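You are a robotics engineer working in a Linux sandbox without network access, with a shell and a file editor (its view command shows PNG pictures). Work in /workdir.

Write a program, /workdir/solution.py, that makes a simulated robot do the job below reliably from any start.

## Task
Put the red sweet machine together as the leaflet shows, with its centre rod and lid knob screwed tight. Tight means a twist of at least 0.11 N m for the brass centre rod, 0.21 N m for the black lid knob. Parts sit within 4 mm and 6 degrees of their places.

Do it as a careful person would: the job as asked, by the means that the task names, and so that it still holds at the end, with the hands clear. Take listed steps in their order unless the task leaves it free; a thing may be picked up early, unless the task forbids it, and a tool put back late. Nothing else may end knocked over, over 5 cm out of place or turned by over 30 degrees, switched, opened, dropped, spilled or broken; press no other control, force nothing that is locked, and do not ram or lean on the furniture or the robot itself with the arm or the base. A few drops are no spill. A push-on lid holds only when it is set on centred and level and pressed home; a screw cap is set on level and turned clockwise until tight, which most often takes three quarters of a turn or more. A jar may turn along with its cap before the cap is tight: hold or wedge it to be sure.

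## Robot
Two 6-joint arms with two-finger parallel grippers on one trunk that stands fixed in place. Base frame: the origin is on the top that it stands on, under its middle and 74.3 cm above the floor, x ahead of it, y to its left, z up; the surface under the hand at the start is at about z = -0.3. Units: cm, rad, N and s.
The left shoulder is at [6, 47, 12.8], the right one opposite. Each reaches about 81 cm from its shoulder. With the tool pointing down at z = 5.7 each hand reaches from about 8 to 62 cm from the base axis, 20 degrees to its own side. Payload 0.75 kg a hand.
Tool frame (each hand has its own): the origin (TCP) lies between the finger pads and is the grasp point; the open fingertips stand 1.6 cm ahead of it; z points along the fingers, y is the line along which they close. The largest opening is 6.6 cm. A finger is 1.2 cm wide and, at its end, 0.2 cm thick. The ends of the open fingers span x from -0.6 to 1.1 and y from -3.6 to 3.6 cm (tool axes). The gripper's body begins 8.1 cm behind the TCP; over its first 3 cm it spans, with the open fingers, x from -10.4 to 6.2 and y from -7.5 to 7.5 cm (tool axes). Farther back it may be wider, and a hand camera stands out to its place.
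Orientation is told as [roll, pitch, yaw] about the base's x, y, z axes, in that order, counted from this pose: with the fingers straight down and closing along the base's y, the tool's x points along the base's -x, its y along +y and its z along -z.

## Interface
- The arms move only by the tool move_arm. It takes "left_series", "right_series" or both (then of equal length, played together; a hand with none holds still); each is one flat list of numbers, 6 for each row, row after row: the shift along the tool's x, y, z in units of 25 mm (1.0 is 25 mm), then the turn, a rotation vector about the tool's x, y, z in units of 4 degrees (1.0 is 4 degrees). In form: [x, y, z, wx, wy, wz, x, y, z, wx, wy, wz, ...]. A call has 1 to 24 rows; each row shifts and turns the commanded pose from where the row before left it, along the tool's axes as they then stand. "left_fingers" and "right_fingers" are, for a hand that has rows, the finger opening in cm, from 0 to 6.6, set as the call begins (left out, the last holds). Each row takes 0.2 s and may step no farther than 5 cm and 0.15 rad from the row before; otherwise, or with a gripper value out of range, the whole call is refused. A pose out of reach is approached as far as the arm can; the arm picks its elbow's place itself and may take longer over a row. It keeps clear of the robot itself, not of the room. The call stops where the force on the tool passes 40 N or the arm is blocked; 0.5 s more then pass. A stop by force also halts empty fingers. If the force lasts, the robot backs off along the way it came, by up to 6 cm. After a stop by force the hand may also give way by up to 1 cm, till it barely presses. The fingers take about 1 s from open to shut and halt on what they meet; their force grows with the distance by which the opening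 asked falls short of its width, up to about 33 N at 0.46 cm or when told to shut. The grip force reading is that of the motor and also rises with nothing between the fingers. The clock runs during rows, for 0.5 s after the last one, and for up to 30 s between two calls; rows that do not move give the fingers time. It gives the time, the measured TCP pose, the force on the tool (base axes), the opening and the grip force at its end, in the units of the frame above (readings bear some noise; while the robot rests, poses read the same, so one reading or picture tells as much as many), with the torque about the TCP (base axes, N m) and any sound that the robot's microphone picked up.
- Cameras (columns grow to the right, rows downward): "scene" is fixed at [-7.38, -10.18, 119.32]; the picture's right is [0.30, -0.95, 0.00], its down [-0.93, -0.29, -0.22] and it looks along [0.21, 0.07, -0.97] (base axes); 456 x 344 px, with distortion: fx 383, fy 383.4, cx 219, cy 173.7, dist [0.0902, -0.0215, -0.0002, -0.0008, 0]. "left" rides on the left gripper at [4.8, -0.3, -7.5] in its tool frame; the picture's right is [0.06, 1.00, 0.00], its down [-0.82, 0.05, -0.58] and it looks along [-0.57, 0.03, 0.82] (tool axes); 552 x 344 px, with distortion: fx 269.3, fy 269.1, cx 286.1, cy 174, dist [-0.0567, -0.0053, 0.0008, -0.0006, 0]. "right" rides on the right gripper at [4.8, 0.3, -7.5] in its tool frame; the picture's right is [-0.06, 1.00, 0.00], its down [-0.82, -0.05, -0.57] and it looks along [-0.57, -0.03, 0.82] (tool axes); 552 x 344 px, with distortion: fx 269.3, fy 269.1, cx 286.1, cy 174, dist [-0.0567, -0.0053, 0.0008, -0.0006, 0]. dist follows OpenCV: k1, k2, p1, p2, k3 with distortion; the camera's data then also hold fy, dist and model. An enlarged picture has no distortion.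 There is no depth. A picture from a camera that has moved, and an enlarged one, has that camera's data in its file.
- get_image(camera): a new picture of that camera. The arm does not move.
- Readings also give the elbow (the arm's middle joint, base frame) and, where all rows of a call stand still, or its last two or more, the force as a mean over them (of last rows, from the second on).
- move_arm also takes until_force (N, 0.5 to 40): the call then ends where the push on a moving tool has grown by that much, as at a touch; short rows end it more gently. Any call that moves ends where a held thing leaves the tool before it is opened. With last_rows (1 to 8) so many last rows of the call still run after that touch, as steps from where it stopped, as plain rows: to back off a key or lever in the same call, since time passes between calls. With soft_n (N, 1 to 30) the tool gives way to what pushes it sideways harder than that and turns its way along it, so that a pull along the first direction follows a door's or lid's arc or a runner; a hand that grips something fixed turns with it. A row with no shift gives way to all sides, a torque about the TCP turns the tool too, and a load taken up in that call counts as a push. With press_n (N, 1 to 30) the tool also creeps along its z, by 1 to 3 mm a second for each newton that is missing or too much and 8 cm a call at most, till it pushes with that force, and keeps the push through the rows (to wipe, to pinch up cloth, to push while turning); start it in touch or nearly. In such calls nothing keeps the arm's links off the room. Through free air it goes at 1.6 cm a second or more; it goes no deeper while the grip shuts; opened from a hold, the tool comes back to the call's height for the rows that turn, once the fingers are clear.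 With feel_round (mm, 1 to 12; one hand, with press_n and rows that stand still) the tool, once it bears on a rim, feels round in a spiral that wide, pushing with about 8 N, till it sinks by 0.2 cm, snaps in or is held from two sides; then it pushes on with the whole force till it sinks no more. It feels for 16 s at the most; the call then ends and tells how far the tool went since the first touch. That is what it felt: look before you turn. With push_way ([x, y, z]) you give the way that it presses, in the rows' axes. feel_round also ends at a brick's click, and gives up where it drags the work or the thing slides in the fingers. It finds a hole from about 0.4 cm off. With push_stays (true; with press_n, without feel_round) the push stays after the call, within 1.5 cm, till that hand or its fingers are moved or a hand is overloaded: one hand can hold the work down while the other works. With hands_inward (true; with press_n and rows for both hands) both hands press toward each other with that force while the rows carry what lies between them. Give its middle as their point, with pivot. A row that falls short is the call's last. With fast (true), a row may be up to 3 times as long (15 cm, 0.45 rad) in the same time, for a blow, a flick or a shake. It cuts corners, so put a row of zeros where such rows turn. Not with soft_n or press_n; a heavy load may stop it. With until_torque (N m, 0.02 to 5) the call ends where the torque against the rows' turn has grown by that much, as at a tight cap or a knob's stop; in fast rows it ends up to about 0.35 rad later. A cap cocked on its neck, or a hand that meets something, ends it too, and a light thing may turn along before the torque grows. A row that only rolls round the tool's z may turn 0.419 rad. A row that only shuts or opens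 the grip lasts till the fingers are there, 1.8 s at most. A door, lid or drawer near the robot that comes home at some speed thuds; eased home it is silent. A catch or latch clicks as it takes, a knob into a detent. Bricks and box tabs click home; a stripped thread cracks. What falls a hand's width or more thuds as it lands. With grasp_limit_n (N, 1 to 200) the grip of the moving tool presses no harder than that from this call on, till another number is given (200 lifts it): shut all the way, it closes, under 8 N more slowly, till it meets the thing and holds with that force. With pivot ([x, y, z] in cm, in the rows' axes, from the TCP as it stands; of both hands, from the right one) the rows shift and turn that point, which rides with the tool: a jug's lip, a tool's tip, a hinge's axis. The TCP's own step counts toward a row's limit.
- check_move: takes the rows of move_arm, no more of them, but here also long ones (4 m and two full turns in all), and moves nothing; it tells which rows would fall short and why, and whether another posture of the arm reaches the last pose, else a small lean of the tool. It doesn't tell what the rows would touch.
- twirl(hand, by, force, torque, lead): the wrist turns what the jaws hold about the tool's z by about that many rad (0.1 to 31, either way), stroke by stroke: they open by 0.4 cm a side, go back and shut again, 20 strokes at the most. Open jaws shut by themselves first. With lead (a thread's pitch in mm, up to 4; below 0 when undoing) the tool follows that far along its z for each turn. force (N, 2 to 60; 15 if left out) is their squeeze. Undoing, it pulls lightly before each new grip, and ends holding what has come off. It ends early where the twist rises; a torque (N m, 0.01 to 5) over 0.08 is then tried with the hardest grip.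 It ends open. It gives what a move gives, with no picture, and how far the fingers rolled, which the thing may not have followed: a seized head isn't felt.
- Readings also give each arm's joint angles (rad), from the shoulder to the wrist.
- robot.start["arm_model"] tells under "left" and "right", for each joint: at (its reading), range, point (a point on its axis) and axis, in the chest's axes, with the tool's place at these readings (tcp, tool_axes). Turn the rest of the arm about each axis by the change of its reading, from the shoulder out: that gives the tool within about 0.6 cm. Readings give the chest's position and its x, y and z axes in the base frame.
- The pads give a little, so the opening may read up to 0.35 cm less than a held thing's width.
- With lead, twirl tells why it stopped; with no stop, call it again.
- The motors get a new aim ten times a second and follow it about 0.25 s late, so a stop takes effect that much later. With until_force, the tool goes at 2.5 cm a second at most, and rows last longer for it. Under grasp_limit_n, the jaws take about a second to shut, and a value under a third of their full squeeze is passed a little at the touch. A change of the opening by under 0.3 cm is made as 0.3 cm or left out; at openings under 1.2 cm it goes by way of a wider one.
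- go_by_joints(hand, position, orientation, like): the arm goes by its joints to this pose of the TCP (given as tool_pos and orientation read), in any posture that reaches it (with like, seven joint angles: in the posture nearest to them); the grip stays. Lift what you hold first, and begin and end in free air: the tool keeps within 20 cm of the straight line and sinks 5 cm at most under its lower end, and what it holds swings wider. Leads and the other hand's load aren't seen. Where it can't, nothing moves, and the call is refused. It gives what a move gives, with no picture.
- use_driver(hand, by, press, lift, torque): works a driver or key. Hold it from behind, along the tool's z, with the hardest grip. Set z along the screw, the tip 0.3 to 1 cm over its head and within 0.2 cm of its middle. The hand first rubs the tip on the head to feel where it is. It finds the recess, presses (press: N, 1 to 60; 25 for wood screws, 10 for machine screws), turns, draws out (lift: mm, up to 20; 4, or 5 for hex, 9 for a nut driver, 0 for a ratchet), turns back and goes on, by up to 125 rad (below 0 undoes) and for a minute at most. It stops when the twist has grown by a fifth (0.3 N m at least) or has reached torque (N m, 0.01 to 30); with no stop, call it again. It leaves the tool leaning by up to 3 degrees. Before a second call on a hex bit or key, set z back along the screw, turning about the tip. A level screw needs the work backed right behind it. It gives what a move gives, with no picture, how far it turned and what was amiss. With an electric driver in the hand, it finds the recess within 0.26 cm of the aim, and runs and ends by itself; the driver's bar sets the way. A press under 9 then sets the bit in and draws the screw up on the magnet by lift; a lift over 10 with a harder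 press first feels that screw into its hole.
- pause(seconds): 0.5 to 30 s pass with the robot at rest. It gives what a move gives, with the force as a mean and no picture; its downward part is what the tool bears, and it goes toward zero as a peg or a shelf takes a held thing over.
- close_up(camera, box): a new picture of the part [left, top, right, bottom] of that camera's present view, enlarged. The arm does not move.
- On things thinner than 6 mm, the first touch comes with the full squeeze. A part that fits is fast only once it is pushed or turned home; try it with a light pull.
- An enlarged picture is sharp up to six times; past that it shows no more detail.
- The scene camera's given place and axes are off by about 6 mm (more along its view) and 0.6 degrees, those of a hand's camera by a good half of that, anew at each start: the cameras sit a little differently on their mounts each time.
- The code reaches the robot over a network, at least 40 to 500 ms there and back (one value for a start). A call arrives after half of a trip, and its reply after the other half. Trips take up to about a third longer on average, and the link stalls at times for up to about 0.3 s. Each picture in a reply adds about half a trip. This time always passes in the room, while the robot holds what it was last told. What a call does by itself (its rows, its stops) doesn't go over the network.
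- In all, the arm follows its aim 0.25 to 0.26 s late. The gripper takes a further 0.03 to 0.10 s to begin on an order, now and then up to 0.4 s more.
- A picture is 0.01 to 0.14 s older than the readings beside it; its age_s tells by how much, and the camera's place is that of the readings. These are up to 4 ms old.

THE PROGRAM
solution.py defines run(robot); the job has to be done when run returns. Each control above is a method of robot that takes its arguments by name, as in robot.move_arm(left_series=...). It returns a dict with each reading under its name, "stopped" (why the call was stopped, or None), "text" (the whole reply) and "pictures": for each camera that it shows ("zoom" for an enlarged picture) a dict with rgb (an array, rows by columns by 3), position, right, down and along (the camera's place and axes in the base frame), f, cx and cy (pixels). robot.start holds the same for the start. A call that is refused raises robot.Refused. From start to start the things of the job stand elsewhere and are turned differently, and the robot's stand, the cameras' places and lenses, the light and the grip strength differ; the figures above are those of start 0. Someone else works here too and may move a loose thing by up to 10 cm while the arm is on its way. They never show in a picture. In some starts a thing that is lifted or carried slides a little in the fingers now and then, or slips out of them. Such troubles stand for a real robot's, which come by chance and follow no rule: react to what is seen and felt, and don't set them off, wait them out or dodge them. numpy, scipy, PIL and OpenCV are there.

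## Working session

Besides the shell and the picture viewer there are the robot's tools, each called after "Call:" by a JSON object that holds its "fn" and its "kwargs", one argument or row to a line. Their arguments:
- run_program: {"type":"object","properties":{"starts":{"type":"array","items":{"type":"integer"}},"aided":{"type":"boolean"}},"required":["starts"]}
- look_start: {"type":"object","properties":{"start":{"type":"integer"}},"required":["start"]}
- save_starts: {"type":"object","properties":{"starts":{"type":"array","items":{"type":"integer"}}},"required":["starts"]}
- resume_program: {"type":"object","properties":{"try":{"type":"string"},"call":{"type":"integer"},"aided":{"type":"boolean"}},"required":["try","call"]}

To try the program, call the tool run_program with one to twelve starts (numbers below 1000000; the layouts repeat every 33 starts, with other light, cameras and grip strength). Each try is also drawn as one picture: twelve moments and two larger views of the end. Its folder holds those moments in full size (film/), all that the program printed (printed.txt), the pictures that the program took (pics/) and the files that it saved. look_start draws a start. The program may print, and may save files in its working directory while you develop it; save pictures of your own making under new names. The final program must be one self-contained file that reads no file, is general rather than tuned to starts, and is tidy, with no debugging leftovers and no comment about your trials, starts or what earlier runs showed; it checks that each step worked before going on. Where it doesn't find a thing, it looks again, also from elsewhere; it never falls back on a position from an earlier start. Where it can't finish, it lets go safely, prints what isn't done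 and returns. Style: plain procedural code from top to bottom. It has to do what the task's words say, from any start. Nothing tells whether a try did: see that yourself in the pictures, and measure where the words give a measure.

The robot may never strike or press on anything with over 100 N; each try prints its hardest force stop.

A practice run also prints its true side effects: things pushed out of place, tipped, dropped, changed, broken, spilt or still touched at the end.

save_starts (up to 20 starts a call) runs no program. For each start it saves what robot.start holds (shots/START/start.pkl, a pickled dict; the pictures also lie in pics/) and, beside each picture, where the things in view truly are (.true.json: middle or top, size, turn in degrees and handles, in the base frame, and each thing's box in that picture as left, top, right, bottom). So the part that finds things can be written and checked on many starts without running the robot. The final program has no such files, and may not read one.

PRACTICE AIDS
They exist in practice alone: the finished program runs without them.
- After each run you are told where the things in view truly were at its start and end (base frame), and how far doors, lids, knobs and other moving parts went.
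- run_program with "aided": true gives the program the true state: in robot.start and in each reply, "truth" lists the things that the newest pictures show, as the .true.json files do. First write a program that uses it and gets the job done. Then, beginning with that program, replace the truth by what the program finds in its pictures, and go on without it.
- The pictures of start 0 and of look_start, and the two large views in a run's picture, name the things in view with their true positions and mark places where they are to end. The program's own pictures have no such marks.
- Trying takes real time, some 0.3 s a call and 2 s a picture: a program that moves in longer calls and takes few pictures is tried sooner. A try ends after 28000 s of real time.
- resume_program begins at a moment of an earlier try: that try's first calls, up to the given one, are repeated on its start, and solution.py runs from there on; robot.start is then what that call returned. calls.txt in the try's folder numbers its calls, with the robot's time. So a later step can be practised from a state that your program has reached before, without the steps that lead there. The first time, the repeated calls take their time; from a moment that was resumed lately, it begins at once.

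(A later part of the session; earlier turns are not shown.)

```bash
cd /workdir/dev; cat s1_geom.py s2_plan.py
```

```text
"""Assemble the sweet machine in the order of its leaflet.

Lengths are in cm and poses are 4 x 4 matrices. The world frame is the base frame with z = 0 on the table.
"""
from functools import cache

import cv2
import numpy as np
from scipy.optimize import least_squares
from scipy.spatial.transform import Rotation

HANDS = ("left", "right")
OTHER = {"left": "right", "right": "left"}
ARM = {}  # per hand: joint readings, joint command, opening, calibration and what it holds
THING = {}  # per thing: its kind and its pose
SCENE = {}  # lens and pose of the fixed camera
DICE = np.random.default_rng(0)  # draws viewpoints and detours


# ---------------------------------------------------------------- poses

def rot(vector):
    return cv2.Rodrigues(np.asarray(vector, float))[0]


def rotvec(R):
    return Rotation.from_matrix(R[:3, :3]).as_rotvec()


def frame(p=(0, 0, 0), R=np.eye(3)):
    T = np.eye(4)
    T[:3, :3], T[:3, 3] = R, p
    return T


def shift(x=0.0, y=0.0, z=0.0):
    return frame((x, y, z))


def turn(x=0.0, y=0.0, z=0.0):
    return frame(R=rot((x, y, z)))


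def twist(six):
    return frame(six[:3], rot(six[3:6]))


def inv(T):
    return frame(-T[:3, :3].T @ T[:3, 3], T[:3, :3].T)


def apply(T, points):
    return np.asarray(points, float) @ T[:3, :3].T + T[:3, 3]


def unit(v):
    return v / np.maximum(np.linalg.norm(v, axis=-1, keepdims=True), 1e-9)


def between(A, B, share):
    return frame(A[:3, 3] + share * (B[:3, 3] - A[:3, 3]), A[:3, :3] @ rot(share * rotvec(inv(A) @ B)))


def apart(A, B):
    """Distance and angle between two poses."""
    return np.linalg.norm(A[:3, 3] - B[:3, 3]), np.linalg.norm(rotvec(inv(A) @ B))


def yaw_of(T):
    return np.arctan2(T[1, 0], T[0, 0])


def circle(count):
    return np.arange(count) * 2 * np.pi / count


def lattice(x, y, z, pitch):
    axes = [pitch * np.arange(-round(half / pitch), round(half / pitch) + 1) for half in (x, y, z)]
    return np.stack(np.meshgrid(*axes), -1).reshape(-1, 3)


# ---------------------------------------------------------------- arms

DOWN = frame(R=np.diag([-1.0, 1.0, -1.0]))
UPPER_ARM, FOREARM, WRIST, ELBOW_BEND = 30.585, 30.0, 19.97, 0.196
FINGERTIP, OPEN = 1.6, 6.6
SHOULDER = {"left": shift(6, 47, 12.8), "right": shift(6, -47, 12.8)}
MIRROR = {"left": np.array([-1, 1, 1, -1, 1, -1]), "right": np.ones(6)}
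LOWEST = np.array([-2.2, -1.6, 0.44, -2.6, 0.12, -2.9])
HIGHEST = np.array([2.2, 1.10, 2.90, 2.6, 2.08, 2.9])


def chain(q):
    """Tool pose, joint points and joint axes, seen from the shoulder."""
    waist = rot((0, 0, q[0]))
    elbow = waist @ (np.sin(q[1] + ELBOW_BEND), 0, np.cos(q[1] + ELBOW_BEND)) * UPPER_ARM
    forearm = waist @ rot((0, q[1] + q[2], 0))
    wrist = elbow + forearm[:, 2] * FOREARM
    rolled = forearm @ rot((0, 0, q[3]))
    R = rolled @ rot((0, q[4], 0)) @ rot((0, 0, q[5]))
    points = np.array([(0, 0, 0), (0, 0, 0), elbow, wrist, wrist, wrist])
    axes = np.array([(0, 0, 1), waist[:, 1], waist[:, 1], forearm[:, 2], rolled[:, 1], R[:, 2]])
    return frame(wrist + R[:, 2] * WRIST, R), points, axes


def jacobian(q):
    T, points, axes = chain(q)
    return np.vstack([np.cross(axes, T[:3, 3] - points).T, axes.T])


def set_calibration(hand, values):
    """values: six joint offsets, the error of the camera's mount and the error of the shoulder's place."""
    arm = ARM[hand]
    arm.update(calibration=values, offset=values[:6], eye=arm["mount"] @ twist(values[6:12]),
               base=SHOULDER[hand] @ twist(values[12:]))


def tool(hand, q=None):
    """Where the tool truly is at these joint readings."""
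    arm = ARM[hand]
    return arm["base"] @ chain((arm["q"] if q is None else q) + arm["offset"])[0]


def joints(hand, T):
    """The joint readings that put the tool at T, or None if it is out of reach."""
    T = inv(ARM[hand]["base"]) @ T
    wrist = T[:3, 3] - T[:3, 2] * WRIST
    cosine = (wrist @ wrist - UPPER_ARM ** 2 - FOREARM ** 2) / (2 * UPPER_ARM * FOREARM)
    if abs(cosine) >= 1:
        return None
    bend = np.arccos(cosine)
    lean = np.arctan2(np.hypot(*wrist[:2]), wrist[2]) - np.arctan2(FOREARM * np.sin(bend), UPPER_ARM + FOREARM * cosine)
    waist = np.arctan2(wrist[1], wrist[0])
    M = (rot((0, 0, waist)) @ rot((0, lean + bend, 0))).T @ T[:3, :3]
    q = [waist, lean - ELBOW_BEND, bend + ELBOW_BEND, np.arctan2(M[1, 2], M[0, 2]),
         np.arccos(np.clip(M[2, 2], -1, 1)), np.arctan2(M[2, 1], -M[2, 0])]
    return q - ARM[hand]["offset"]


def free_hand(point):
    """The empty hand that is nearer to the point."""
    return min(HANDS, key=lambda hand: (bool(ARM[hand]["held"]), np.linalg.norm(SHOULDER[hand][:3, 3] - point)))


def wrist_radius(q):
    """How far the wrist is from the first joint's axis. Close to it, a pose of the tool no longer settles the posture."""
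    return UPPER_ARM * np.sin(q[1] + ELBOW_BEND) + FOREARM * np.sin(q[1] + q[2])


def reach(hand, T, spare=0.0):
    """Like joints, but only for sound postures within the joints' ranges."""
    q = joints(hand, T)
    return q if q is not None and (q > LOWEST + spare).all() and (q < HIGHEST - spare).all() and wrist_radius(q) > 8 else None


# ---------------------------------------------------------------- shapes

def box(half_x, half_y, bottom, top, x=0.0, y=0.0):
    return (x, y, (bottom + top) / 2, half_x, half_y, (top - bottom) / 2, 0)


def cylinder(radius, bottom, top, x=0.0, y=0.0):
    return (x, y, (bottom + top) / 2, radius, radius, (top - bottom) / 2, 1)


# Each shape stands on its origin. The body's origin is under its spindle, and its front faces -y.
DECK, WELL, SPINDLE_TOP, SOCKET = 10.5, 8.7, 13.7, 5.2
POST_LENGTH, PANE_HEIGHT = 12.8, 10.9
CORNERS = [(1, 1), (-1, 1), (-1, -1), (1, -1)]
SHAPE = {
    "body": [box(7.8, 9.5, 0, 1.2, y=-1.7), box(6.7, 6.7, 1.2, WELL), cylinder(0.36, WELL, SPINDLE_TOP),
             box(6.7, 1.4, WELL, DECK, y=5.3), box(6.7, 1.4, WELL, DECK, y=-5.3),
             box(1.4, 6.7, WELL, DECK, x=5.3), box(1.4, 6.7, WELL, DECK, x=-5.3),
             box(0.28, 0.6, 4.7, 9.45, 3.33, -7.3), box(0.28, 0.6, 4.7, 9.45, -3.33, -7.3),
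             box(3.0, 2.0, 1.2, 3.0, y=-8.8)],
    "coin plate": [box(2.95, 0.29, 0, 5.5), box(1.1, 0.9, 1.4, 3.6, y=-1.2), box(2.1, 0.4, 2.1, 3.0, y=-2.5)],
    "wheel": [cylinder(3.75, 0, 1), cylinder(1.19, 1, 2.4)],
    "stirrer": [cylinder(1.19, 0, 1.4), box(3.4, 0.17, 0.08, 0.42), box(0.17, 3.4, 0.08, 0.42)],
    "rod": [cylinder(1.08, 0, 1.5), cylinder(0.68, 1.5, 5.5), cylinder(0.98, 5.5, 8.3), cylinder(0.36, 8.3, 12)],
    "post": [box(0.8, 0.8, 0, POST_LENGTH)],
    "pane": [box(4.75, 0.15, 0, PANE_HEIGHT)],
    "lid": [box(6.6, 6.6, 0, 1.2), cylinder(1.8, 1.2, 2.8)],
    "knob": [cylinder(1.56, 0, 1.8)],
    "post rack": [box(6, 10, 0, 2)],
    "pane rack": [box(6.2, 10, 0, 2.6)],
    "leaflet": [box(21, 0.6, 0, 0.3 + 1.99 * i, y=1.15 * i - 9.1) for i in range(14)],
    "clutter": [box(36, 70, 0, 14, 30)],  # stands for all that has not been found yet
    "room": [cylinder(6.4, 0, 8, -2.6), cylinder(3.5, 0, 90, -3), box(5, 100, 0, 100, 80), box(100, 5, 0, 100, y=70.5)]
            + [cylinder(8, 0, 12, 6, y) for y in (-47, 47)] + [box(17, 11, 0, 1.5, 0, y) for y in (-47, 47)],
}
SHAPE = {kind: np.array(solids, float) for kind, solids in (SHAPE | {"front": SHAPE["body"]}).items()}


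def kind_of(name):
    return THING[name]["kind"]


def holder(name):
    return next((hand for hand in HANDS if ARM[hand]["held"] == name), None)


def pose_of(name):
    hand = holder(name)
    return tool(hand) @ ARM[hand]["grip"] if hand else THING[name]["pose"]


def set_pose(name, T):
    hand = holder(name)
    THING[name]["pose"] = T
    if hand:
        ARM[hand]["grip"] = inv(tool(hand)) @ T


def bounding_ball(solids):
    low, high = (solids[:, :3] - solids[:, 3:6]).min(0), (solids[:, :3] + solids[:, 3:6]).max(0)
    return (low + high) / 2, np.linalg.norm(high - low) / 2


BOUNDS = {kind: bounding_ball(solids) for kind, solids in SHAPE.items()}


def middle_of(kind):
    return BOUNDS[kind][0]


def distance_to(kind, T, points):
    """Signed distance from each point to a shape at pose T."""
    solids = SHAPE[kind]
    local = apply(inv(T), points)[:, None] - solids[:, :3]
    out = np.abs(local) - solids[:, 3:6]
    is_round = solids[:, 6] > 0
    out[:, is_round, 0] = np.hypot(local[:, is_round, 0], local[:, is_round, 1]) - solids[is_round, 3]
    out[:, is_round, 1] = -99
    return (np.linalg.norm(np.maximum(out, 0), axis=2) + np.minimum(out.max(2), 0)).min(1)


def skin_of(kind, pitch):
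    """Points spread over the surface of a shape."""
    points = []
    for solid in SHAPE[kind]:
        axes = [np.linspace(-1, 1, int(2 * half / pitch) + 2) for half in solid[3:6]]
        grid = np.stack(np.meshgrid(*axes), -1).reshape(-1, 3)
        grid = grid[np.abs(grid).max(1) == 1]
        if solid[6]:
            grid[:, :2] = unit(grid[:, :2]) * np.abs(grid[:, :2]).max(1, keepdims=True)
        points.append(solid[:3] + grid * solid[3:6])
    return np.vstack(points)


SKIN = {kind: skin_of(kind, 7 if kind == "leaflet" else 1.3) for kind in SHAPE if kind not in ("room", "clutter")}


def points_of(name):
    return apply(pose_of(name), SKIN[kind_of(name)])


def finger_section(depth):
    """Half width, inner face and outer face of a shut finger, that far behind its tip."""
    return 0.6 + 2.1 * min(depth / 6.6, 1), 0.08 * depth, 0.2 + 2.45 * min(depth / 5.6, 1)


def gripper_balls():
    """Balls that fill the shut gripper: x, y, z, radius, and the side to which each moves on opening."""
    balls = [(4.8, 0, -7.7, 1.4, 0), (3, 0, -8.4, 0.9, 0), (-9.5, 0, -11.6, 2.9, 0), (-6, 0, -12.6, 2.3, 0),
             (-1, 0, -12.5, 3.8, 0), (-0.5, 0, -16.5, 4.2, 0), (0, 0, -20, 4.2, 0)]
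    balls += [(x, y, -8.6, 1.8, 0) for x in (-1.3, 1.0) for y in np.linspace(-6.4, 6.4, 8)]
    for depth in (0.12, 0.6, 1.2, 1.9, 2.7, 3.6, 4.6, 5.8, 7.2):
        half, inner, outer = finger_section(depth)
        radius = (outer - inner) / 2
        balls += [(x * (half - 0.8 * radius), side * (inner + radius), FINGERTIP - depth, radius, side)
                  for x in (-1, -0.33, 0.33, 1) for side in (-1, 1)]
    return np.array(balls)


GRIPPER = gripper_balls()


def hand_balls(T, width):
    centres = GRIPPER[:, :3] + np.outer(GRIPPER[:, 4], (0, width / 2, 0))
    return apply(T, centres), GRIPPER[:, 3]


def arm_balls(hand, q=None, width=None):
    arm = ARM[hand]
    T, points, _ = chain((arm["q"] if q is None else q) + arm["offset"])
    centres, radii = hand_balls(arm["base"] @ T, arm["width"] if width is None else width)
    shares = np.linspace(0, 1, 8)[:, None]
    links = np.vstack([points[2] * shares[4:], points[2] + (points[3] - points[2]) * shares[1:7]])
    return np.vstack([centres, apply(arm["base"], links)]), np.r_[radii, 4.5, 5, 5.5, 5.5, 5, 4, 3.5, 3.5, 3.5, 3.5]


def free_space(points, ignore=()):
    """Distance from each point to the table and to what stands on it."""
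    held = [arm["held"] for arm in ARM.values()]
    nearest = points[:, 2]
    for name, thing in THING.items():
        if thing["pose"] is not None and name not in ignore and name not in held:
            nearest = np.minimum(nearest, distance_to(thing["kind"], thing["pose"], points))
    return nearest


def load_points(hand, q=None):
    arm = ARM[hand]
    return apply(tool(hand, q) @ arm["grip"], SKIN[THING[arm["held"]]["kind"]]) if arm["held"] else np.zeros((0, 3))


def with_load(hand, q=None, width=None):
    centres, radii = arm_balls(hand, q, width)
    load = load_points(hand, q)
    return np.vstack([centres, load]), np.r_[radii, np.full(len(load), 0.3)]


def gap_between(first, second):
    squares = (first[0] ** 2).sum(1)[:, None] + (second[0] ** 2).sum(1) - 2 * first[0] @ second[0].T
    return (np.sqrt(np.maximum(squares, 0)) - first[1][:, None] - second[1]).min()


def clearance(hand, q, width=None):
    """Smallest gap between the arm with its load and everything else."""
    centres, radii = with_load(hand, q, width)
    return min((free_space(centres) - radii).min(), gap_between((centres, radii), with_load(OTHER[hand])) - 1)


# ---------------------------------------------------------------- where the parts go, and how they are held

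POST_TOP = WELL + POST_LENGTH
THREAD = 0.5  # how far the rod and the knob sink as they are screwed on
ROD_TOP, LID_FOOT = 24.6, 20.7

# Per kind, in the leaflet's order: the height of its foot when set in place, how far above that it first meets
# its seat, the number of turns at which it looks alike, and how far above its place the fingers let it go.
SEAT = {
    "coin plate": (5.0, 4.4, 1, 1.8),
    "wheel": (WELL, SPINDLE_TOP - WELL, 3, 0),
    "stirrer": (WELL + 2.4, SPINDLE_TOP - WELL - 2.4, 4, 0),
    "rod": (SPINDLE_TOP - 0.6, 0.6, 24, 0),
    "post": (WELL, DECK - WELL, 4, 0),
    "pane": (DECK, POST_TOP - DECK, 2, 0),
    "lid": (LID_FOOT, ROD_TOP - LID_FOOT, 4, 0),
    "knob": (ROD_TOP - 0.6, 0.6, 24, 0),
}
# How each part may rest on the table. The coin plate leans on its lower edge and its handle.
RESTING = {kind: [np.eye(4)] for kind in SHAPE} | {
    "coin plate": [shift(z=0.29 * np.sin(0.7)) @ turn(x=0.7)],
    "rod": [np.eye(4), shift(z=1.08) @ turn(x=np.pi / 2 + 0.015)],
    "post": [shift(z=0.8) @ turn(x=np.pi / 2)],
    "pane": [shift(z=0.15) @ turn(x=np.pi / 2)],
}
TALL = ("rod", "post", "pane")  # apt to topple, so they change hands in the air
HUBBED = ("wheel", "stirrer", "lid")  # held by a hub with 16 flats, which rolls till two of them lie on the pads
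HOVER = 1.4


def places(kind):
    """The poses, in the body's frame, that parts of this kind have in the finished machine."""
    height = SEAT[kind][0]
    if kind == "post":
        return [shift(x * SOCKET, y * SOCKET, height) for x, y in CORNERS]
    if kind == "pane":
        return [turn(z=angle) @ shift(0, SOCKET, height) for angle in circle(4)]
    return [shift(0, -7.08 if kind == "coin plate" else 0, height)]


def nearest_goal(kind, place, T):
    """Of the alike turns in which a part fills its place, the one nearest to the pose T."""
    return min((place @ turn(z=angle) for angle in circle(SEAT[kind][2])), key=lambda goal: apart(pose_of("body") @ goal, T)[1])


def misfit(kind, A, B):
    """How far any point of a part moves between two poses."""
    return np.linalg.norm(apply(A, SKIN[kind]) - apply(B, SKIN[kind]), axis=1).max()


def pinch(point, yaw, tilt, width, cost):
    """A grasp whose fingers bear on the point, a little behind their tips. Its pose is the tool's, seen from the part."""
    pose = frame(point) @ turn(z=yaw) @ turn(y=-np.radians(tilt)) @ DOWN @ shift(z=0.6 - FINGERTIP)
    return dict(pose=pose, width=width, opening=min(width + 1.8, OPEN), tilt=tilt, cost=cost + (tilt / 40) ** 2)


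def pinches(kind):
    tilts = (0, 8, -8, 16, -16, 25, -25, 35, -35, 45, -45, 55)
    steep = tilts + (-55, 65, -65, 78, -78, 90, -90)
    if kind == "coin plate":
        return [pinch((0, 0, 4.7), yaw + np.pi / 2, tilt, 5.9, 0) for yaw in circle(2) for tilt in tilts]
    if kind == "post":
        return [pinch((0, 0, z), yaw, tilt, 1.6, abs(z - 9.5) / 5 + 2 * (z < 5))
                for z in (3, 8, 9.5, 11.3) for yaw in circle(4) for tilt in steep]
    if kind == "pane":
        return [pinch((x, 0, z), yaw, tilt, 0.3, abs(z - 8.6) / 5 + abs(x) / 5 + (abs(x) > 3))
                for x in (0, -2, 2, -3.5, 3.5) for z in (7, 8.6, 9.8) for yaw in circle(2) for tilt in steep]
    if kind == "rod":
        return [pinch((0, 0, z), yaw, tilt, width, cost) for z, width, cost, count in ((6.5, 1.96, 0, 24), (0.8, 2.16, 3, 12))
                for yaw in circle(count) for tilt in steep]
    holds = {"wheel": [(1.75, 2.36, 0)], "stirrer": [(0.85, 2.36, 0), (1.25, 2.36, 1)], "lid": [(2.05, 3.5, 0)], "knob": [(0.9, 3.1, 0)]}
    return [pinch((0, 0, height + min(abs(tilt), 35) / 150), yaw, tilt, width, cost)
            for height, width, cost in holds[kind] for yaw in circle(16 if kind in HUBBED else 24) for tilt in tilts]


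def fits_hand(kind, grasp):
    """Whether nothing but the pads touches the part."""
    centres, radii = hand_balls(grasp["pose"], grasp["width"] + 0.3)
    gaps = distance_to(kind, np.eye(4), centres) - radii
    return gaps.min() > 0.08 and gaps[GRIPPER[:, 4] == 0].min() > 0.5


def back_off(kind, pose):
    """How far the tool draws back along its axis till the fingertips are well clear of the part."""
    points = apply(inv(pose), SKIN[kind])
    return FINGERTIP + 2.0 - points[np.abs(points[:, 0]) < 2.2, 2].min(initial=FINGERTIP)


GRASPS = {kind: [dict(grasp, away=back_off(kind, grasp["pose"])) for grasp in pinches(kind) if fits_hand(kind, grasp)]
          for kind in SEAT}


# ---------------------------------------------------------------- choosing hands and grasps

def cheapest(options, extra_cost, leeway=0.15):
    """Within leeway, the option with the least sum of its own cost (its first item) and a slow, non-negative extra cost."""
    best, least = None, np.inf
    for option in sorted(options, key=lambda option: option[0]):
        if option[0] >= least - leeway:
            break
        cost = option[0] + extra_cost(*option[1:])
        if cost < least:
            best, least = (cost,) + tuple(option[1:]), cost
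    return best


def cost_of(option):
    return option[0] if option else np.inf


def strain(hand, poses):
    """A cost for running through these tool poses in one posture: infinite if the arm can't."""
    cost, before = 0, None
    for T in poses:
        q = reach(hand, T, 0.02)
        if q is None or (before is not None and np.abs(q - before).max() > 1.2):
            return np.inf
        cost = max(cost, 4 * max(0, 0.7 - q[2], 2 * (q[2] - 2.65)) + 4 * max(0, 0.5 - q[4]) + 3 * max(0, q[4] - 1.95))
        before = q
    return cost


def squeeze(hand, poses, width, name, least=0.25):
    """A cost for the lack of room around the hand at these tool poses: infinite if it would touch."""
    gap = np.inf
    for T in poses:
        centres, radii = arm_balls(hand, joints(hand, T), width)
        gaps = free_space(centres, (name,)) - radii
        gaps += np.where(radii < 0.3, 0.6 * (gaps >= centres[:, 2] - radii), -0.3 * (radii > 1.3))
        if gaps.min() < least or (centres[:, 2] - radii).min() < 0.1:
            return np.inf
        gap = min(gap, gaps.min())
    return 2 * max(0, 0.8 - gap)


def pick_poses(kind, T, grasp):
    """The tool at the part, half way and all the way back from it, and with the part lifted."""
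    at = T @ grasp["pose"]
    lift = {"pane": 4.0, "post": 3.5}.get(kind, 3.0)
    if np.hypot(*(T - THING["body"]["pose"])[:2, 3]) < 8.5:
        lift = max(lift, SEAT[kind][0] + hover_height(kind) - T[2, 3])
    return [at, at @ shift(z=-grasp["away"] / 2), at @ shift(z=-grasp["away"]), shift(z=lift) @ at]


def hover_height(kind):
    foot, entry, _, _ = SEAT[kind]
    return max(entry, DECK - foot) + HOVER


def place_poses(kind, goal, grasp):
    """The tool over the seat, half way down, right down, where it lets go, and drawn back."""
    at = THING["body"]["pose"] @ goal @ grasp["pose"]
    top, short = hover_height(kind), SEAT[kind][3]
    low = shift(z=short) @ at
    return [shift(z=top) @ at, shift(z=(top + short) / 2) @ at, at, low, low @ shift(z=1.2 - grasp["away"])]


def pick_room(name, T, hand, grasp, least=0.25):
    sunk = min(apply(T, SKIN[kind_of(name)])[:, 2].min(), 0)  # a part may be seen a little below the table
    return squeeze(hand, pick_poses(kind_of(name), shift(z=-sunk) @ T, grasp), grasp["opening"], name, least)


def ways_to_hold(name):
    """(cost, hand, grasp) for the hold that a hand has on the part, or else for each grasp that is within reach."""
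    hand, kind = holder(name), kind_of(name)
    if hand:
        return [(0, hand, ARM[hand]["grasp"])]
    ways = []
    for grasp in GRASPS[kind]:
        if kind in TALL and pose_of(name)[2, 2] < 0.9:  # a toppled part often lies close to something
            grasp = dict(grasp, opening=grasp["width"] + 1)
        repetition = sum(max(0, 0.7 - apart(grasp["pose"], tried)[1]) for tried in THING[name]["tried"])
        ways += [(strain(hand, pick_poses(kind, pose_of(name), grasp)) + grasp["cost"] + repetition, hand, grasp) for hand in HANDS]
    return [way for way in ways if way[0] < np.inf]


def room_to_hold(name, hand, grasp):
    return 0 if holder(name) else pick_room(name, pose_of(name), hand, grasp)


def goals_in_reach(kind, place, hand, grasp):
    """(cost, goal) for each of the alike turns in which this hold can bring the part to its place."""
    goals = [place @ turn(z=angle) for angle in circle(SEAT[kind][2])]
    ways = [(strain(hand, place_poses(kind, goal, grasp)), goal) for goal in goals]
    return [way for way in ways if way[0] < np.inf]


def best_goal(name, place, hand, grasp):
    def room(goal):
        poses = place_poses(kind_of(name), goal, grasp)
        return max(squeeze(hand, poses[3:], min(grasp["width"] + 0.8, OPEN), name, 0.1),
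                   squeeze(hand, [poses[i] for i in (3, 1, 0)], grasp["width"] - 0.1, name, 0.15))

    return cheapest(goals_in_reach(kind_of(name), place, hand, grasp), room)


def ways_to_place(kind, place):
    """(cost, hand, grasp) for each hold with which the place is within reach."""
    ways = [(min(map(cost_of, goals_in_reach(kind, place, hand, grasp)), default=np.inf) + grasp["cost"], hand, grasp)
            for hand in HANDS for grasp in GRASPS[kind]]
    return [way for way in ways if way[0] < np.inf]


def plan_direct(name, place):
    """The best (cost, hand, grasp) that takes the part to its place in one grasp, or None."""
    def extra_cost(hand, grasp):
        cost = cost_of(best_goal(name, place, hand, grasp))
        return cost + room_to_hold(name, hand, grasp) if cost < np.inf else cost

    return cheapest(ways_to_hold(name), extra_cost)


def free_spots(name):
    """Resting poses on clear parts of the table."""
    spots = lattice(18, 36, 0, 6) + (26, 0, 0)
    room = np.min([distance_to(thing["kind"], thing["pose"], spots + (0, 0, 1)) for other, thing in THING.items()
                   if other != name and thing["pose"] is not None], axis=0)
    rest = RESTING[kind_of(name)][0]
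    rest = frame(apply(rest, middle_of(kind_of(name))) * (-1, -1, 0)) @ rest
    size = np.linalg.norm(apply(rest, SKIN[kind_of(name)])[:, :2], axis=1).max()
    return [frame(spot) @ turn(z=yaw) @ rest for spot in spots[np.argsort(-room)][:(room > size + 2).sum()] for yaw in circle(8)]


def meeting_poses():
    """Poses in the air, beside the machine, at which a part may change hands."""
    body = THING["body"]["pose"][:3, 3]
    return [frame(spot) @ turn(z=yaw) @ turn(y=lean) @ shift(z=-8) for lean in (0, -0.6, 0.6)
            for spot in lattice(8, 20, 0, 8) + (27, 0, 27) if np.hypot(*(spot - body)[:2]) > 14 for yaw in circle(12)]


def hands_agree(giving, taking):
    """Whether two hands can hold a part by these grasps, and come and go, without meeting."""
    return all(gap_between(hand_balls(giving["pose"] @ shift(z=-first), giving["opening"]),
                           hand_balls(taking["pose"] @ shift(z=-second), taking["opening"])) > 0.8
               for first, second in ((0, 0), (3, 0), (0, 3)))


def plan_two_grasps(name, place):
    """The best (hand, grasp, pose between, second hand, second grasp) by way of the table or the other hand, or None.

    Without a place, any second grasp will do, but one from the side leaves the most room for a third.
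    """
    kind = kind_of(name)
    in_air = kind in TALL
    stops = meeting_poses() if in_air else free_spots(name)
    firsts = ways_to_hold(name)
    if place is None:
        seconds = [(DICE.uniform(0, 1) + in_air * (3 - abs(g["tilt"]) / 30), hand, g) for hand in HANDS for g in GRASPS[kind]]
    else:
        seconds = ways_to_place(kind, place)
    ways = firsts + seconds

    @cache
    def room_at_end(i):
        if i < len(firsts):
            return room_to_hold(name, *ways[i][1:])
        return 0 if place is None else cost_of(best_goal(name, place, *ways[i][1:]))

    @cache
    def strains(i):
        return np.array([strain(ways[i][1], pick_poses(kind, stop, ways[i][2])) for stop in stops])

    def room_between(stop, holds):
        cost = sum(pick_room(name, stop, hand, grasp, 2.5 if in_air else 0.6) for _, hand, grasp in holds)
        if in_air and cost < np.inf:
            arms = [arm_balls(hand, joints(hand, stop @ grasp["pose"]), grasp["opening"]) for _, hand, grasp in holds]
            if gap_between(*arms) < 0.7 or free_space(apply(stop, SKIN[kind]), (name,)).min() < 3:
                return np.inf
        return cost

    @cache
    def best_stop(i, j):
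        return cheapest([(cost, stop, (ways[i], ways[j])) for cost, stop in zip(strains(i) + strains(j), stops)], room_between, 0.5)

    def extra_cost(i, j):
        if room_at_end(i) == np.inf or room_at_end(j) == np.inf or (in_air and not hands_agree(ways[i][2], ways[j][2])):
            return np.inf
        return room_at_end(i) + room_at_end(j) + cost_of(best_stop(i, j))

    best = cheapest([(ways[i][0] + ways[j][0], i, j) for i in range(len(firsts)) for j in range(len(firsts), len(ways))
                     if ways[i][1] != ways[j][1] or not in_air], extra_cost, 0.8)
    return best and ways[best[1]][1:] + (best_stop(*best[1:])[1],) + ways[best[2]][1:]
```

```bash
cd /workdir/dev; cat s3_motion.py s7_job.py
```

```text
# ---------------------------------------------------------------- moving

class Trouble(Exception):
    """A step did not work out."""


PARKED = np.array([0, -0.55, 1.55, 0, 1.95, 0])
STIFFNESS = np.array([4300, 26500, 22700, 7800, 3700, 1000])  # N cm per rad


def take_readings(reply):
    """Joint readings are coarse; the finer reading of the TCP sharpens them."""
    for hand, arm in ARM.items():
        if hand + "_tool_pos" in reply:
            q = np.delete(reply[hand + "_joint angles"], 2) * MIRROR[hand]
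            J = jacobian(q)[:3]
            miss = reply[hand + "_tool_pos"] - (SHOULDER[hand] @ chain(q)[0])[:3, 3]
            arm["q"] = q + J.T @ np.linalg.solve(J @ J.T + 150 * np.eye(3), miss)
            arm["width"] = reply[hand + "_grip_width"]
    return reply


def give(q):
    """How far each joint sags under the arm's weight, and how far it trails its command while it moves."""
    T, points, axes = chain(q)
    spans = T[:3, 3] + points[3] - 2 * points
    spans[1] += points[2]
    levers = -np.cross(axes, spans)[:, 2] / 100
    return (levers * (0, 0.0165, 0.015, 0.055, 0.025, 0),
            np.abs(levers) * (0, 0.0117, 0.0115, 0, 0, 0) + (0.0018, 0.0001, 0.0001, 0.0015, 0.0023, 0.003))


def anchor(robot, hand):
    """Make the commanded pose known, by sending the arm to where it stands. Calls of relative steps add up small errors."""
    arm = ARM[hand]
    command = arm["q"] - give(arm["q"])[0]
    T = SHOULDER[hand] @ chain(command)[0]
    try:
        take_readings(robot.go_by_joints(hand=hand, position=T[:3, 3].tolist(),
                                         orientation=Rotation.from_matrix((T @ DOWN)[:3, :3]).as_euler("xyz").tolist(),
                                         like=np.insert(command * MIRROR[hand], 2, 0).tolist()))
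        arm.update(command=command, calls=0)
    except robot.Refused as refusal:
        print(f"The {hand} arm goes on by relative steps:", refusal)


def play(robot, hand, commands, **options):
    """Send joint commands as rows of tool steps, and check that the arm follows and keeps its load."""
    arm = ARM[hand]
    for first in range(0, len(commands), 24):
        rows = []
        for command in commands[first:first + 24]:
            step = inv(chain(arm["command"])[0]) @ chain(command)[0]
            rows += (step[:3, 3] / 2.5).tolist() + (np.degrees(rotvec(step)) / 4).tolist()
            arm["command"] = command
        try:
            reply = take_readings(robot.move_arm(**{hand + "_series": rows}, **options))
        except robot.Refused as refusal:
            reply = {"stopped": refusal}
        lag = apart(tool(hand), tool(hand, arm["command"] + give(arm["q"])[0]))[0]
        stopped = reply["stopped"] or (lag > 3.5 and "it fell short of its aim")
        arm["calls"] += 1
        if stopped:
            arm.update(command=arm["q"], calls=np.inf)
        if arm["held"] and ("left the tool" in str(stopped) or arm["width"] < 0.06):
            name = arm["held"]
            THING[name].update(pose=pose_of(name), lost=True)
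            arm["held"] = None
            raise Trouble(f"the {name} has slipped out of the fingers")
        if stopped:
            THING["body"]["lost"] = True
            raise Trouble(f"the {hand} arm stopped: {stopped}")
    return reply


def follow(robot, hand, path, press=0.0, **options):
    """Run through joint readings, leading each joint by what it loses to weight and friction. press is a push downward in N."""
    arm = ARM[hand]
    if arm["calls"] > 15 and not press:
        anchor(robot, hand)
    start = turning_point = arm["q"]
    commands = []
    for q in path:
        sag, friction = give(q)
        push = -press * jacobian(q)[2] / STIFFNESS
        moved = np.abs(q - turning_point) > 0.0008
        arm["way"] = np.where(moved, np.sign(q - turning_point), np.where(np.abs(push) > 0.001, np.sign(push), arm["way"]))
        turning_point = np.where(moved, q, turning_point)
        commands.append(q - sag + arm["way"] * friction * arm["drag"] + arm["trim"] + push)
    reply = play(robot, hand, commands, **options)
    if not press:
        lag = 0.15 * (np.abs(path[-1] - start) > 0.02) * np.clip(path[-1] - arm["q"], -0.006, 0.006)
        arm["trim"] = np.clip(arm["trim"] + lag, -0.008, 0.008)
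        arm["drag"] = np.clip(arm["drag"] + lag * arm["way"] / friction, 0.7, 1.3)
    return reply


def line(hand, A, B, pace):
    distance, angle = apart(A, B)
    count = int(max(distance / pace, angle / min(0.12, 0.1 * pace))) + 1
    path = [joints(hand, between(A, B, (i + 1) / count)) for i in range(count)]
    if any(q is None for q in path) or np.abs(np.diff([joints(hand, A)] + path, axis=0)).max() > 1:
        raise Trouble(f"a straight move of the {hand} hand is out of reach")
    return path


def glide(robot, hand, *poses, pace=1.0, **options):
    """Move the tool along straight lines, by at most pace per row."""
    stops = (tool(hand),) + poses
    return follow(robot, hand, [q for A, B in zip(stops, poses) for q in line(hand, A, B, pace)], **options)


def nudge(robot, hand, step):
    """Shift the command without turning it. A tiny roll to and fro makes the arm take up even the smallest step."""
    now = tool(hand, ARM[hand]["command"])
    commands = line(hand, now, frame(step) @ now, 0.3)
    return play(robot, hand, commands + [commands[-1] + (0, 0, 0, 0, 0, 0.0014), commands[-1]])


def settle(robot, hand, T, within=0.1):
    """Bring the fingertips closely to their place, without forcing them there."""
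    for limit in (1.3, 1.1, 0.9, 0.9, 0.9):
        miss = apply(T, (0, 0, 1)) - apply(tool(hand), (0, 0, 1))
        if np.abs(miss).max() < within:
            return
        if np.abs(miss).max() > limit:
            raise Trouble(f"something is in the way of the {hand} hand")
        nudge(robot, hand, miss * (0.6, 0.6, 0.9))


def set_fingers(robot, hand, width, rows=3, **options):
    return play(robot, hand, [ARM[hand]["command"]] * rows, **{hand + "_fingers": float(min(width, OPEN))}, **options)


def joint_steps(a, b, pace):
    """Postures on the straight way from a to b, such that nothing moves much farther than pace between them."""
    probes = [chain(a + (b - a) * share)[0] for share in np.linspace(0, 1, 5)]
    length = 4 * max(max(distance, 28 * angle) for distance, angle in map(apart, probes, probes[1:]))
    count = int(max(length, 15 * np.abs(b - a).max()) / pace) + 1
    return [a + (b - a) * (i + 1) / count for i in range(count)]


def route(hand, goal, margins=(2.5, 1.5)):
    """Postures that lead to the goal clear of everything, by the widest of these margins that can be kept. Or None."""
    start = ARM[hand]["q"]
    ends = [(tool(hand, q), clearance(hand, q) - 0.15) for q in (start, goal)]
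    checked = {}

    def is_free(q):
        T = tool(hand, q)
        needed = min(margins[0], *(gap + 0.2 * max(0, apart(T, end)[0] - 3) for end, gap in ends))
        return wrist_radius(q) > 5 and clearance(hand, q) >= needed

    def is_open(a, b):
        key = a.tobytes() + b.tobytes()
        if key not in checked:
            steps = joint_steps(a, b, 2.0)
            checked[key] = all(map(is_free, steps[::-4] + steps))
        return checked[key]

    def exits(q):
        T = tool(hand, q)
        lifts = [shift(z=z) for z in (3, 7, 14)] + [shift(*DICE.uniform(-z, z, 2), z) for z in (5, 10)]
        moved = [joints(hand, pose) for pose in [lift @ T for lift in lifts] + [T @ shift(z=-6)]]
        raised = [q - (0, angle, 0, 0, -angle, 0) for angle in (0.15, 0.35)]
        inside = [np.clip(p, LOWEST, HIGHEST) for p in moved + raised if p is not None]
        return [p for p in inside if np.abs(p - q).max() < 1 and is_open(q, p)]

    if is_open(start, goal):
        return [goal]
    outs, ins = [[]] + [[q] for q in exits(start)], [[]] + [[q] for q in exits(goal)]
    middles = [[], [PARKED], ARM[hand]["trail"]]
    for _ in range(30):
        q = start + (goal - start) * DICE.uniform(0, 1, 6)
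        q[:3] += DICE.uniform((-0.4, -0.8, -0.5), (0.4, 0, 0.5))
        middles.append([np.clip(q, LOWEST, HIGHEST)])
    paths = [[start] + out + middle + back + [goal] for out in outs for middle in middles for back in ins]
    for path in sorted(paths, key=lambda p: np.linalg.norm(np.diff(p, axis=0) * (3, 3, 2, 1, 1, 1), axis=1).sum()):
        if all(map(is_open, path, path[1:])):
            return path[1:]
    return route(hand, goal, margins[1:]) if margins[1:] else None


def travel(robot, hand, goal, stops=None):
    """Go to a posture through free air, by these stops if its route is known."""
    arm = ARM[hand]
    if goal is None:
        raise Trouble(f"a pose is out of the {hand} arm's reach")
    if np.abs(goal - arm["q"]).max() < 0.02:
        return
    stops = stops or route(hand, goal)
    if not stops:
        raise Trouble(f"no clear way for the {hand} arm")
    starts, path = [arm["q"]] + stops[:-1], []
    arm["trail"] = [] if goal is PARKED else starts[::-1] + arm["trail"][:8]
    for a, b in zip(starts, stops):
        steps = joint_steps(a, b, 3.0 if arm["held"] else 3.4)
        path += [(2 * a + steps[0]) / 3] + steps[:-1] + [(2 * b + ([a] + steps)[-2]) / 3, b]
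    follow(robot, hand, path)


def park(robot, hand):
    travel(robot, hand, PARKED)
    if not ARM[hand]["held"] and ARM[hand]["width"] < OPEN - 0.4:
        set_fingers(robot, hand, OPEN, 1)


# ---------------------------------------------------------------- measuring parts closely

def fit_held(name, views):
    """Fit a held part where it should be, and where it may have rolled or slid to. These have to fit clearly better."""
    T, pads = pose_of(name), tool(holder(name)) @ shift(z=1)
    rolled = [T @ turn(z=angle) for angle in np.linspace(-0.21, 0.21, 15)] if kind_of(name) in HUBBED else [T]
    swung = [pads @ turn(y=angle) @ inv(pads) @ T for angle in np.linspace(-0.3, 0.3, 25)]
    starts = (T, match(name, rolled, lattice(0.4, 0.4, 3 if kind_of(name) in TALL else 0.4, 0.2), views, 0.25)[1],
              match(name, swung, lattice(1.2, 0.2, 1.2, 0.2) @ pads[:3, :3].T, views, 0.25)[1])
    first, *others = (refine(name, start, views, (0.2, 0.15, 0.2, 0.02, 0.04, 0.02), pads, 0.25) for start in starts)
    better = [fit for fit in others if fit["share"] > first["share"] + 0.05 and fit["count"] > first["count"]]
    return max(better, key=lambda fit: fit["share"], default=first)


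def look_again(robot, hand, name, earlier):
    """Fit a part's pose to earlier views and a new one. The new one counts most: it shares the errors of the hand."""
    view = photograph(robot, hand, points_of(name), 1.8)
    views = earlier + [view]
    fit = fit_held(name, views) if holder(name) else fit_resting(name, [pose_of(name)], views)
    fit = fit_one_view(name, fit["pose"], view)
    if fit["share"] < 0.5 and not holder(name):
        THING["body" if THING[name].get("fitted") else name]["lost"] = True
        raise Trouble(f"the {name} isn't where it was")
    set_pose(name, fit["pose"])
    return views


def views_around(robot, hand, name):
    """Two pictures of a part at the machine, from different sides."""
    views, tried = [], []
    for _ in range(5):
        points = np.vstack([points_of(name)[::len(SKIN[kind_of(name)]) // 30 + 1], deck_points()])
        go_and_see(robot, hand, points, (20, 38), from_new_side(tried, points, 0.65), (name, "body"))
        tried.append(sight(hand))
        stood = pose_of("body")
        view = machine_view(robot, hand, name)
        views = [dict(old, pose=pose_of("body") @ inv(stood) @ old["pose"]) for old in views] + [view] * bool(view)
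        if len(views) == 2:
            return views
    THING["body"]["lost"] = True
    raise Trouble("the machine isn't where it was")


def measure_hold(robot, hand):
    """Measure the held part against the machine, so that the hand's own errors drop out."""
    arm = ARM[hand]
    name = arm["held"]
    stood = pose_of("body")
    views = views_around(robot, OTHER[hand], name)
    if apart(stood, pose_of("body"))[0] > 0.8 or apart(stood, pose_of("body"))[1] > 0.1:
        raise Trouble("the machine has been moved")
    travel(robot, OTHER[hand], PARKED)
    own = machine_view(robot, hand, name, slack=0)
    fit = fit_held(name, views + [own] * bool(own))
    if fit["share"] < 0.4:
        raise Trouble(f"the {name} can't be made out in the fingers")
    set_pose(name, fit["pose"])
    distance, angle = apart(inv(arm["grip"]), arm["grasp"]["pose"])
    if distance > 0.6 or angle > 0.09:
        arm["grasp"] = dict(arm["grasp"], pose=inv(arm["grip"]), away=back_off(kind_of(name), inv(arm["grip"])))
        raise Trouble(f"the {name} has slid in the fingers")


# ---------------------------------------------------------------- taking and leaving parts

def grips(hand, grasp):
    return max(grasp["width"] - 0.45, 0.1) < ARM[hand]["width"] < grasp["width"] + 0.35


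def release(robot, hand):
    arm = ARM[hand]
    set_pose(arm["held"], pose_of(arm["held"]))
    arm["held"] = None
    set_fingers(robot, hand, arm["grasp"]["width"] + 0.8, 5)
    glide(robot, hand, tool(hand) @ shift(z=1.2 - arm["grasp"]["away"]), pace=0.7)


def close_in(robot, hand, name, grasp):
    """Look at a part from two sides and bring the open fingers around it."""
    def before():
        return pick_poses(kind_of(name), pose_of(name), grasp)[2]

    ARM[hand]["grasp"] = grasp
    last_side = unit((before() @ ARM[hand]["eye"])[:3, 3] - points_of(name).mean(0))
    go_and_see(robot, hand, points_of(name), (16, 26),
               lambda way: abs(unit(way) @ last_side - 0.65) + 3 * max(0, 0.6 - unit(way)[2]), (name,))
    views = look_again(robot, hand, name, [])
    set_fingers(robot, hand, max(grasp["opening"], 4.5), 1)
    travel(robot, hand, joints(hand, before()))
    look_again(robot, hand, name, views)
    set_fingers(robot, hand, grasp["opening"], 1)
    THING[name]["tried"].append(grasp["pose"])
    at = pose_of(name) @ grasp["pose"]
    glide(robot, hand, at @ shift(z=1 - grasp["away"]), at @ shift(z=-0.5), pace=0.7)
    glide(robot, hand, at, pace=0.2)
    settle(robot, hand, at)


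def pick(robot, hand, name, grasp):
    """Take a part from where it rests, or from the other hand."""
    giver = holder(name)
    close_in(robot, hand, name, grasp)
    at, _, before, lifted = pick_poses(kind_of(name), pose_of(name), grasp)
    set_fingers(robot, hand, 0, 6)
    if not grips(hand, grasp):
        set_fingers(robot, hand, grasp["opening"], 5)
        glide(robot, hand, before, pace=0.7)
        raise Trouble(f"the fingers missed the {name}")
    THING[name].update(tried=[], doubts=0, last=None)
    off = inv(tool(hand)) @ at
    if giver:
        release(robot, giver)
    else:
        THING[name]["home"] = pose_of(name)
    ARM[hand].update(held=name, grip=shift(off[0, 3], 0, off[2, 3]) @ turn(y=rotvec(off)[1]) @ inv(grasp["pose"]))
    if giver:
        park(robot, giver)
    else:
        glide(robot, hand, lifted, pace=0.5)


def lower(robot, hand, aim, entry, floor, berth=(0, 0)):
    """Lower the held part till it is floor above the aim, or till it bears on something. Returns its height above the aim.

    It is steered closely over the aim till it has sunk to entry, and keeps the berth till shortly before that.
    """
    def offset():
        return pose_of(ARM[hand]["held"])[:3, 3] - aim[:3, 3]

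    leeway = 0.04 if kind_of(ARM[hand]["held"]) == "pane" else 0.18  # most seats guide a part, but the posts give way
    stall, waits, free_force = 0, 0, 1
    for _ in range(70):
        side, height = offset()[:2], offset()[2]
        above = height > entry + 0.05 and stall < 0.3
        if height < floor + 0.1 or (height < entry and np.abs(side).max() > 0.7):
            break
        side -= np.multiply(berth, height > entry + 0.9) if above else np.clip(side, -leeway, leeway)
        drop = 0.2 if abs(height - entry) < 0.9 or height < max(floor, 0) + 0.9 else 0.35 if above else 0.6
        if above and height < entry + 0.45 and np.abs(side).max() > 0.07 and waits < 5:
            drop, waits = 0, waits + 1
        force = nudge(robot, hand, np.r_[-0.6 * side, -drop])[hand + "_wrist_force"][2]
        sinks = height - offset()[2] > max(0.4 * drop, 0.05)
        stall = 0 if sinks else stall + drop
        if stall > 1.15 or force > free_force + (5 if stall > 0.3 else 14):
            break
        if sinks and above:
            free_force = max(free_force, force)
    return offset()[2]


def set_down(robot, hand, spot):
    arm = ARM[hand]
    name = arm["held"]
    entry = 2 if kind_of(name) in RACKS else 0.2
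    travel(robot, hand, joints(hand, shift(z=3 + entry / 2) @ spot @ inv(arm["grip"])))
    glide(robot, hand, shift(z=1 + entry) @ spot @ inv(arm["grip"]), pace=0.4)
    lower(robot, hand, spot, entry, -0.6)
    nudge(robot, hand, (0, 0, 0.4))
    release(robot, hand)
    set_pose(name, spot)
    park(robot, hand)


# ---------------------------------------------------------------- fitting parts to the machine

def insert(robot, hand, goal):
    """Lower the held part into its seat. Where it meets the rim, lift it and try again a little to one side."""
    arm = ARM[hand]
    kind = kind_of(arm["held"])
    _, entry, _, short = SEAT[kind]
    berth = -0.3 * (kind == "coin plate") * pose_of("body")[:2, 1]  # the plate has to pass the edge of the deck
    for scatter in (0, 0.03, 0.07):
        aim = pose_of("body") @ goal @ shift(*DICE.normal(0, scatter, 2))
        hover = shift(*berth, hover_height(kind)) @ aim @ inv(arm["grip"])
        rise = shift(z=max(hover[2, 3] - tool(hand)[2, 3], 0)) @ tool(hand)
        glide(robot, hand, between(rise, hover, 0.5), hover, shift(z=-0.3) @ hover, pace=0.3)
        settle(robot, hand, shift(z=-0.3) @ hover, 0.35)
        height = lower(robot, hand, aim, entry, short or -0.6, berth)
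        if height < short + (0.45 if kind == "pane" else 0.27):
            nudge(robot, hand, (0, 0, 0.4 * (short == 0)))
            return
        if height < entry - 1:
            break
    glide(robot, hand, hover, pace=0.4)
    raise Trouble(f"the {arm['held']} doesn't go into its seat")


def inspect(robot, hand, name, goal):
    """Check from two sides that a part sits in its place, and in doubt from two more."""
    for _ in range(2):
        views = views_around(robot, hand, name)
        place = pose_of("body") @ goal
        fit = refine(name, place, views, (0.2, 0.2, 0.3, 0.02, 0.02, 0.05), place, 0.3)
        if fit["share"] > 0.48 and misfit(kind_of(name), fit["pose"], place) < 0.4:
            THING[name].update(pose=fit["pose"], fitted=True)
            return
    THING[name].update(lost=True, doubts=THING[name]["doubts"] + 1)
    raise Trouble(f"the {name} isn't in its place")


def carry_over(robot, hand, place):
    """Bring the held part down to just above its place. Returns the turn in which it is to go in."""
    name, grasp = ARM[hand]["held"], ARM[hand]["grasp"]
    best = best_goal(name, place, hand, grasp)
    if not best:
        raise Trouble(f"this hold doesn't bring the {name} to its place")
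    hover = place_poses(kind_of(name), best[1], grasp)[0]
    higher = next(pose for pose in (shift(z=z) @ hover for z in (1.5, 1, 0.5, 0)) if reach(hand, pose) is not None)
    travel(robot, hand, joints(hand, higher))
    glide(robot, hand, hover, pace=0.4)
    return best[1]


def advance(robot, kind, place):
    """Bring a part of this kind one grasp nearer to the place. Returns whether it is there."""
    names = [name for name, thing in THING.items() if thing["kind"] == kind and not thing.get("fitted")]
    for name in names:
        goal = nearest_goal(kind, place, pose_of(name))
        if not holder(name) and THING[name]["doubts"] < 2 and misfit(kind, pose_of("body") @ goal, pose_of(name)) < 0.8:
            inspect(robot, free_hand(pose_of(name)[:3, 3]), name, goal)
            return True
    names = [name for name in names if holder(name)] or names
    direct, name = min(((plan_direct(name, place), name) for name in names), key=lambda pair: cost_of(pair[0]))
    plan = direct and direct[1:]
    while not plan and names:
        name = names.pop()
        plan = plan_two_grasps(name, place)
    plan = plan or plan_two_grasps(name, None)
    if not plan:
        raise Trouble(f"no grasp brings a {kind} to its place")
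    hand, grasp = plan[:2]
    park(robot, OTHER[hand])
    if not holder(name):
        pick(robot, hand, name, grasp)
    if direct:
        goal = carry_over(robot, hand, place)
        measure_hold(robot, hand)
        insert(robot, hand, goal)
        release(robot, hand)
        inspect(robot, hand, name, goal)
    elif kind in TALL:
        travel(robot, hand, joints(hand, plan[2] @ grasp["pose"]))
        pick(robot, plan[3], name, plan[4])
    else:
        set_down(robot, hand, plan[2])
    return bool(direct)
```

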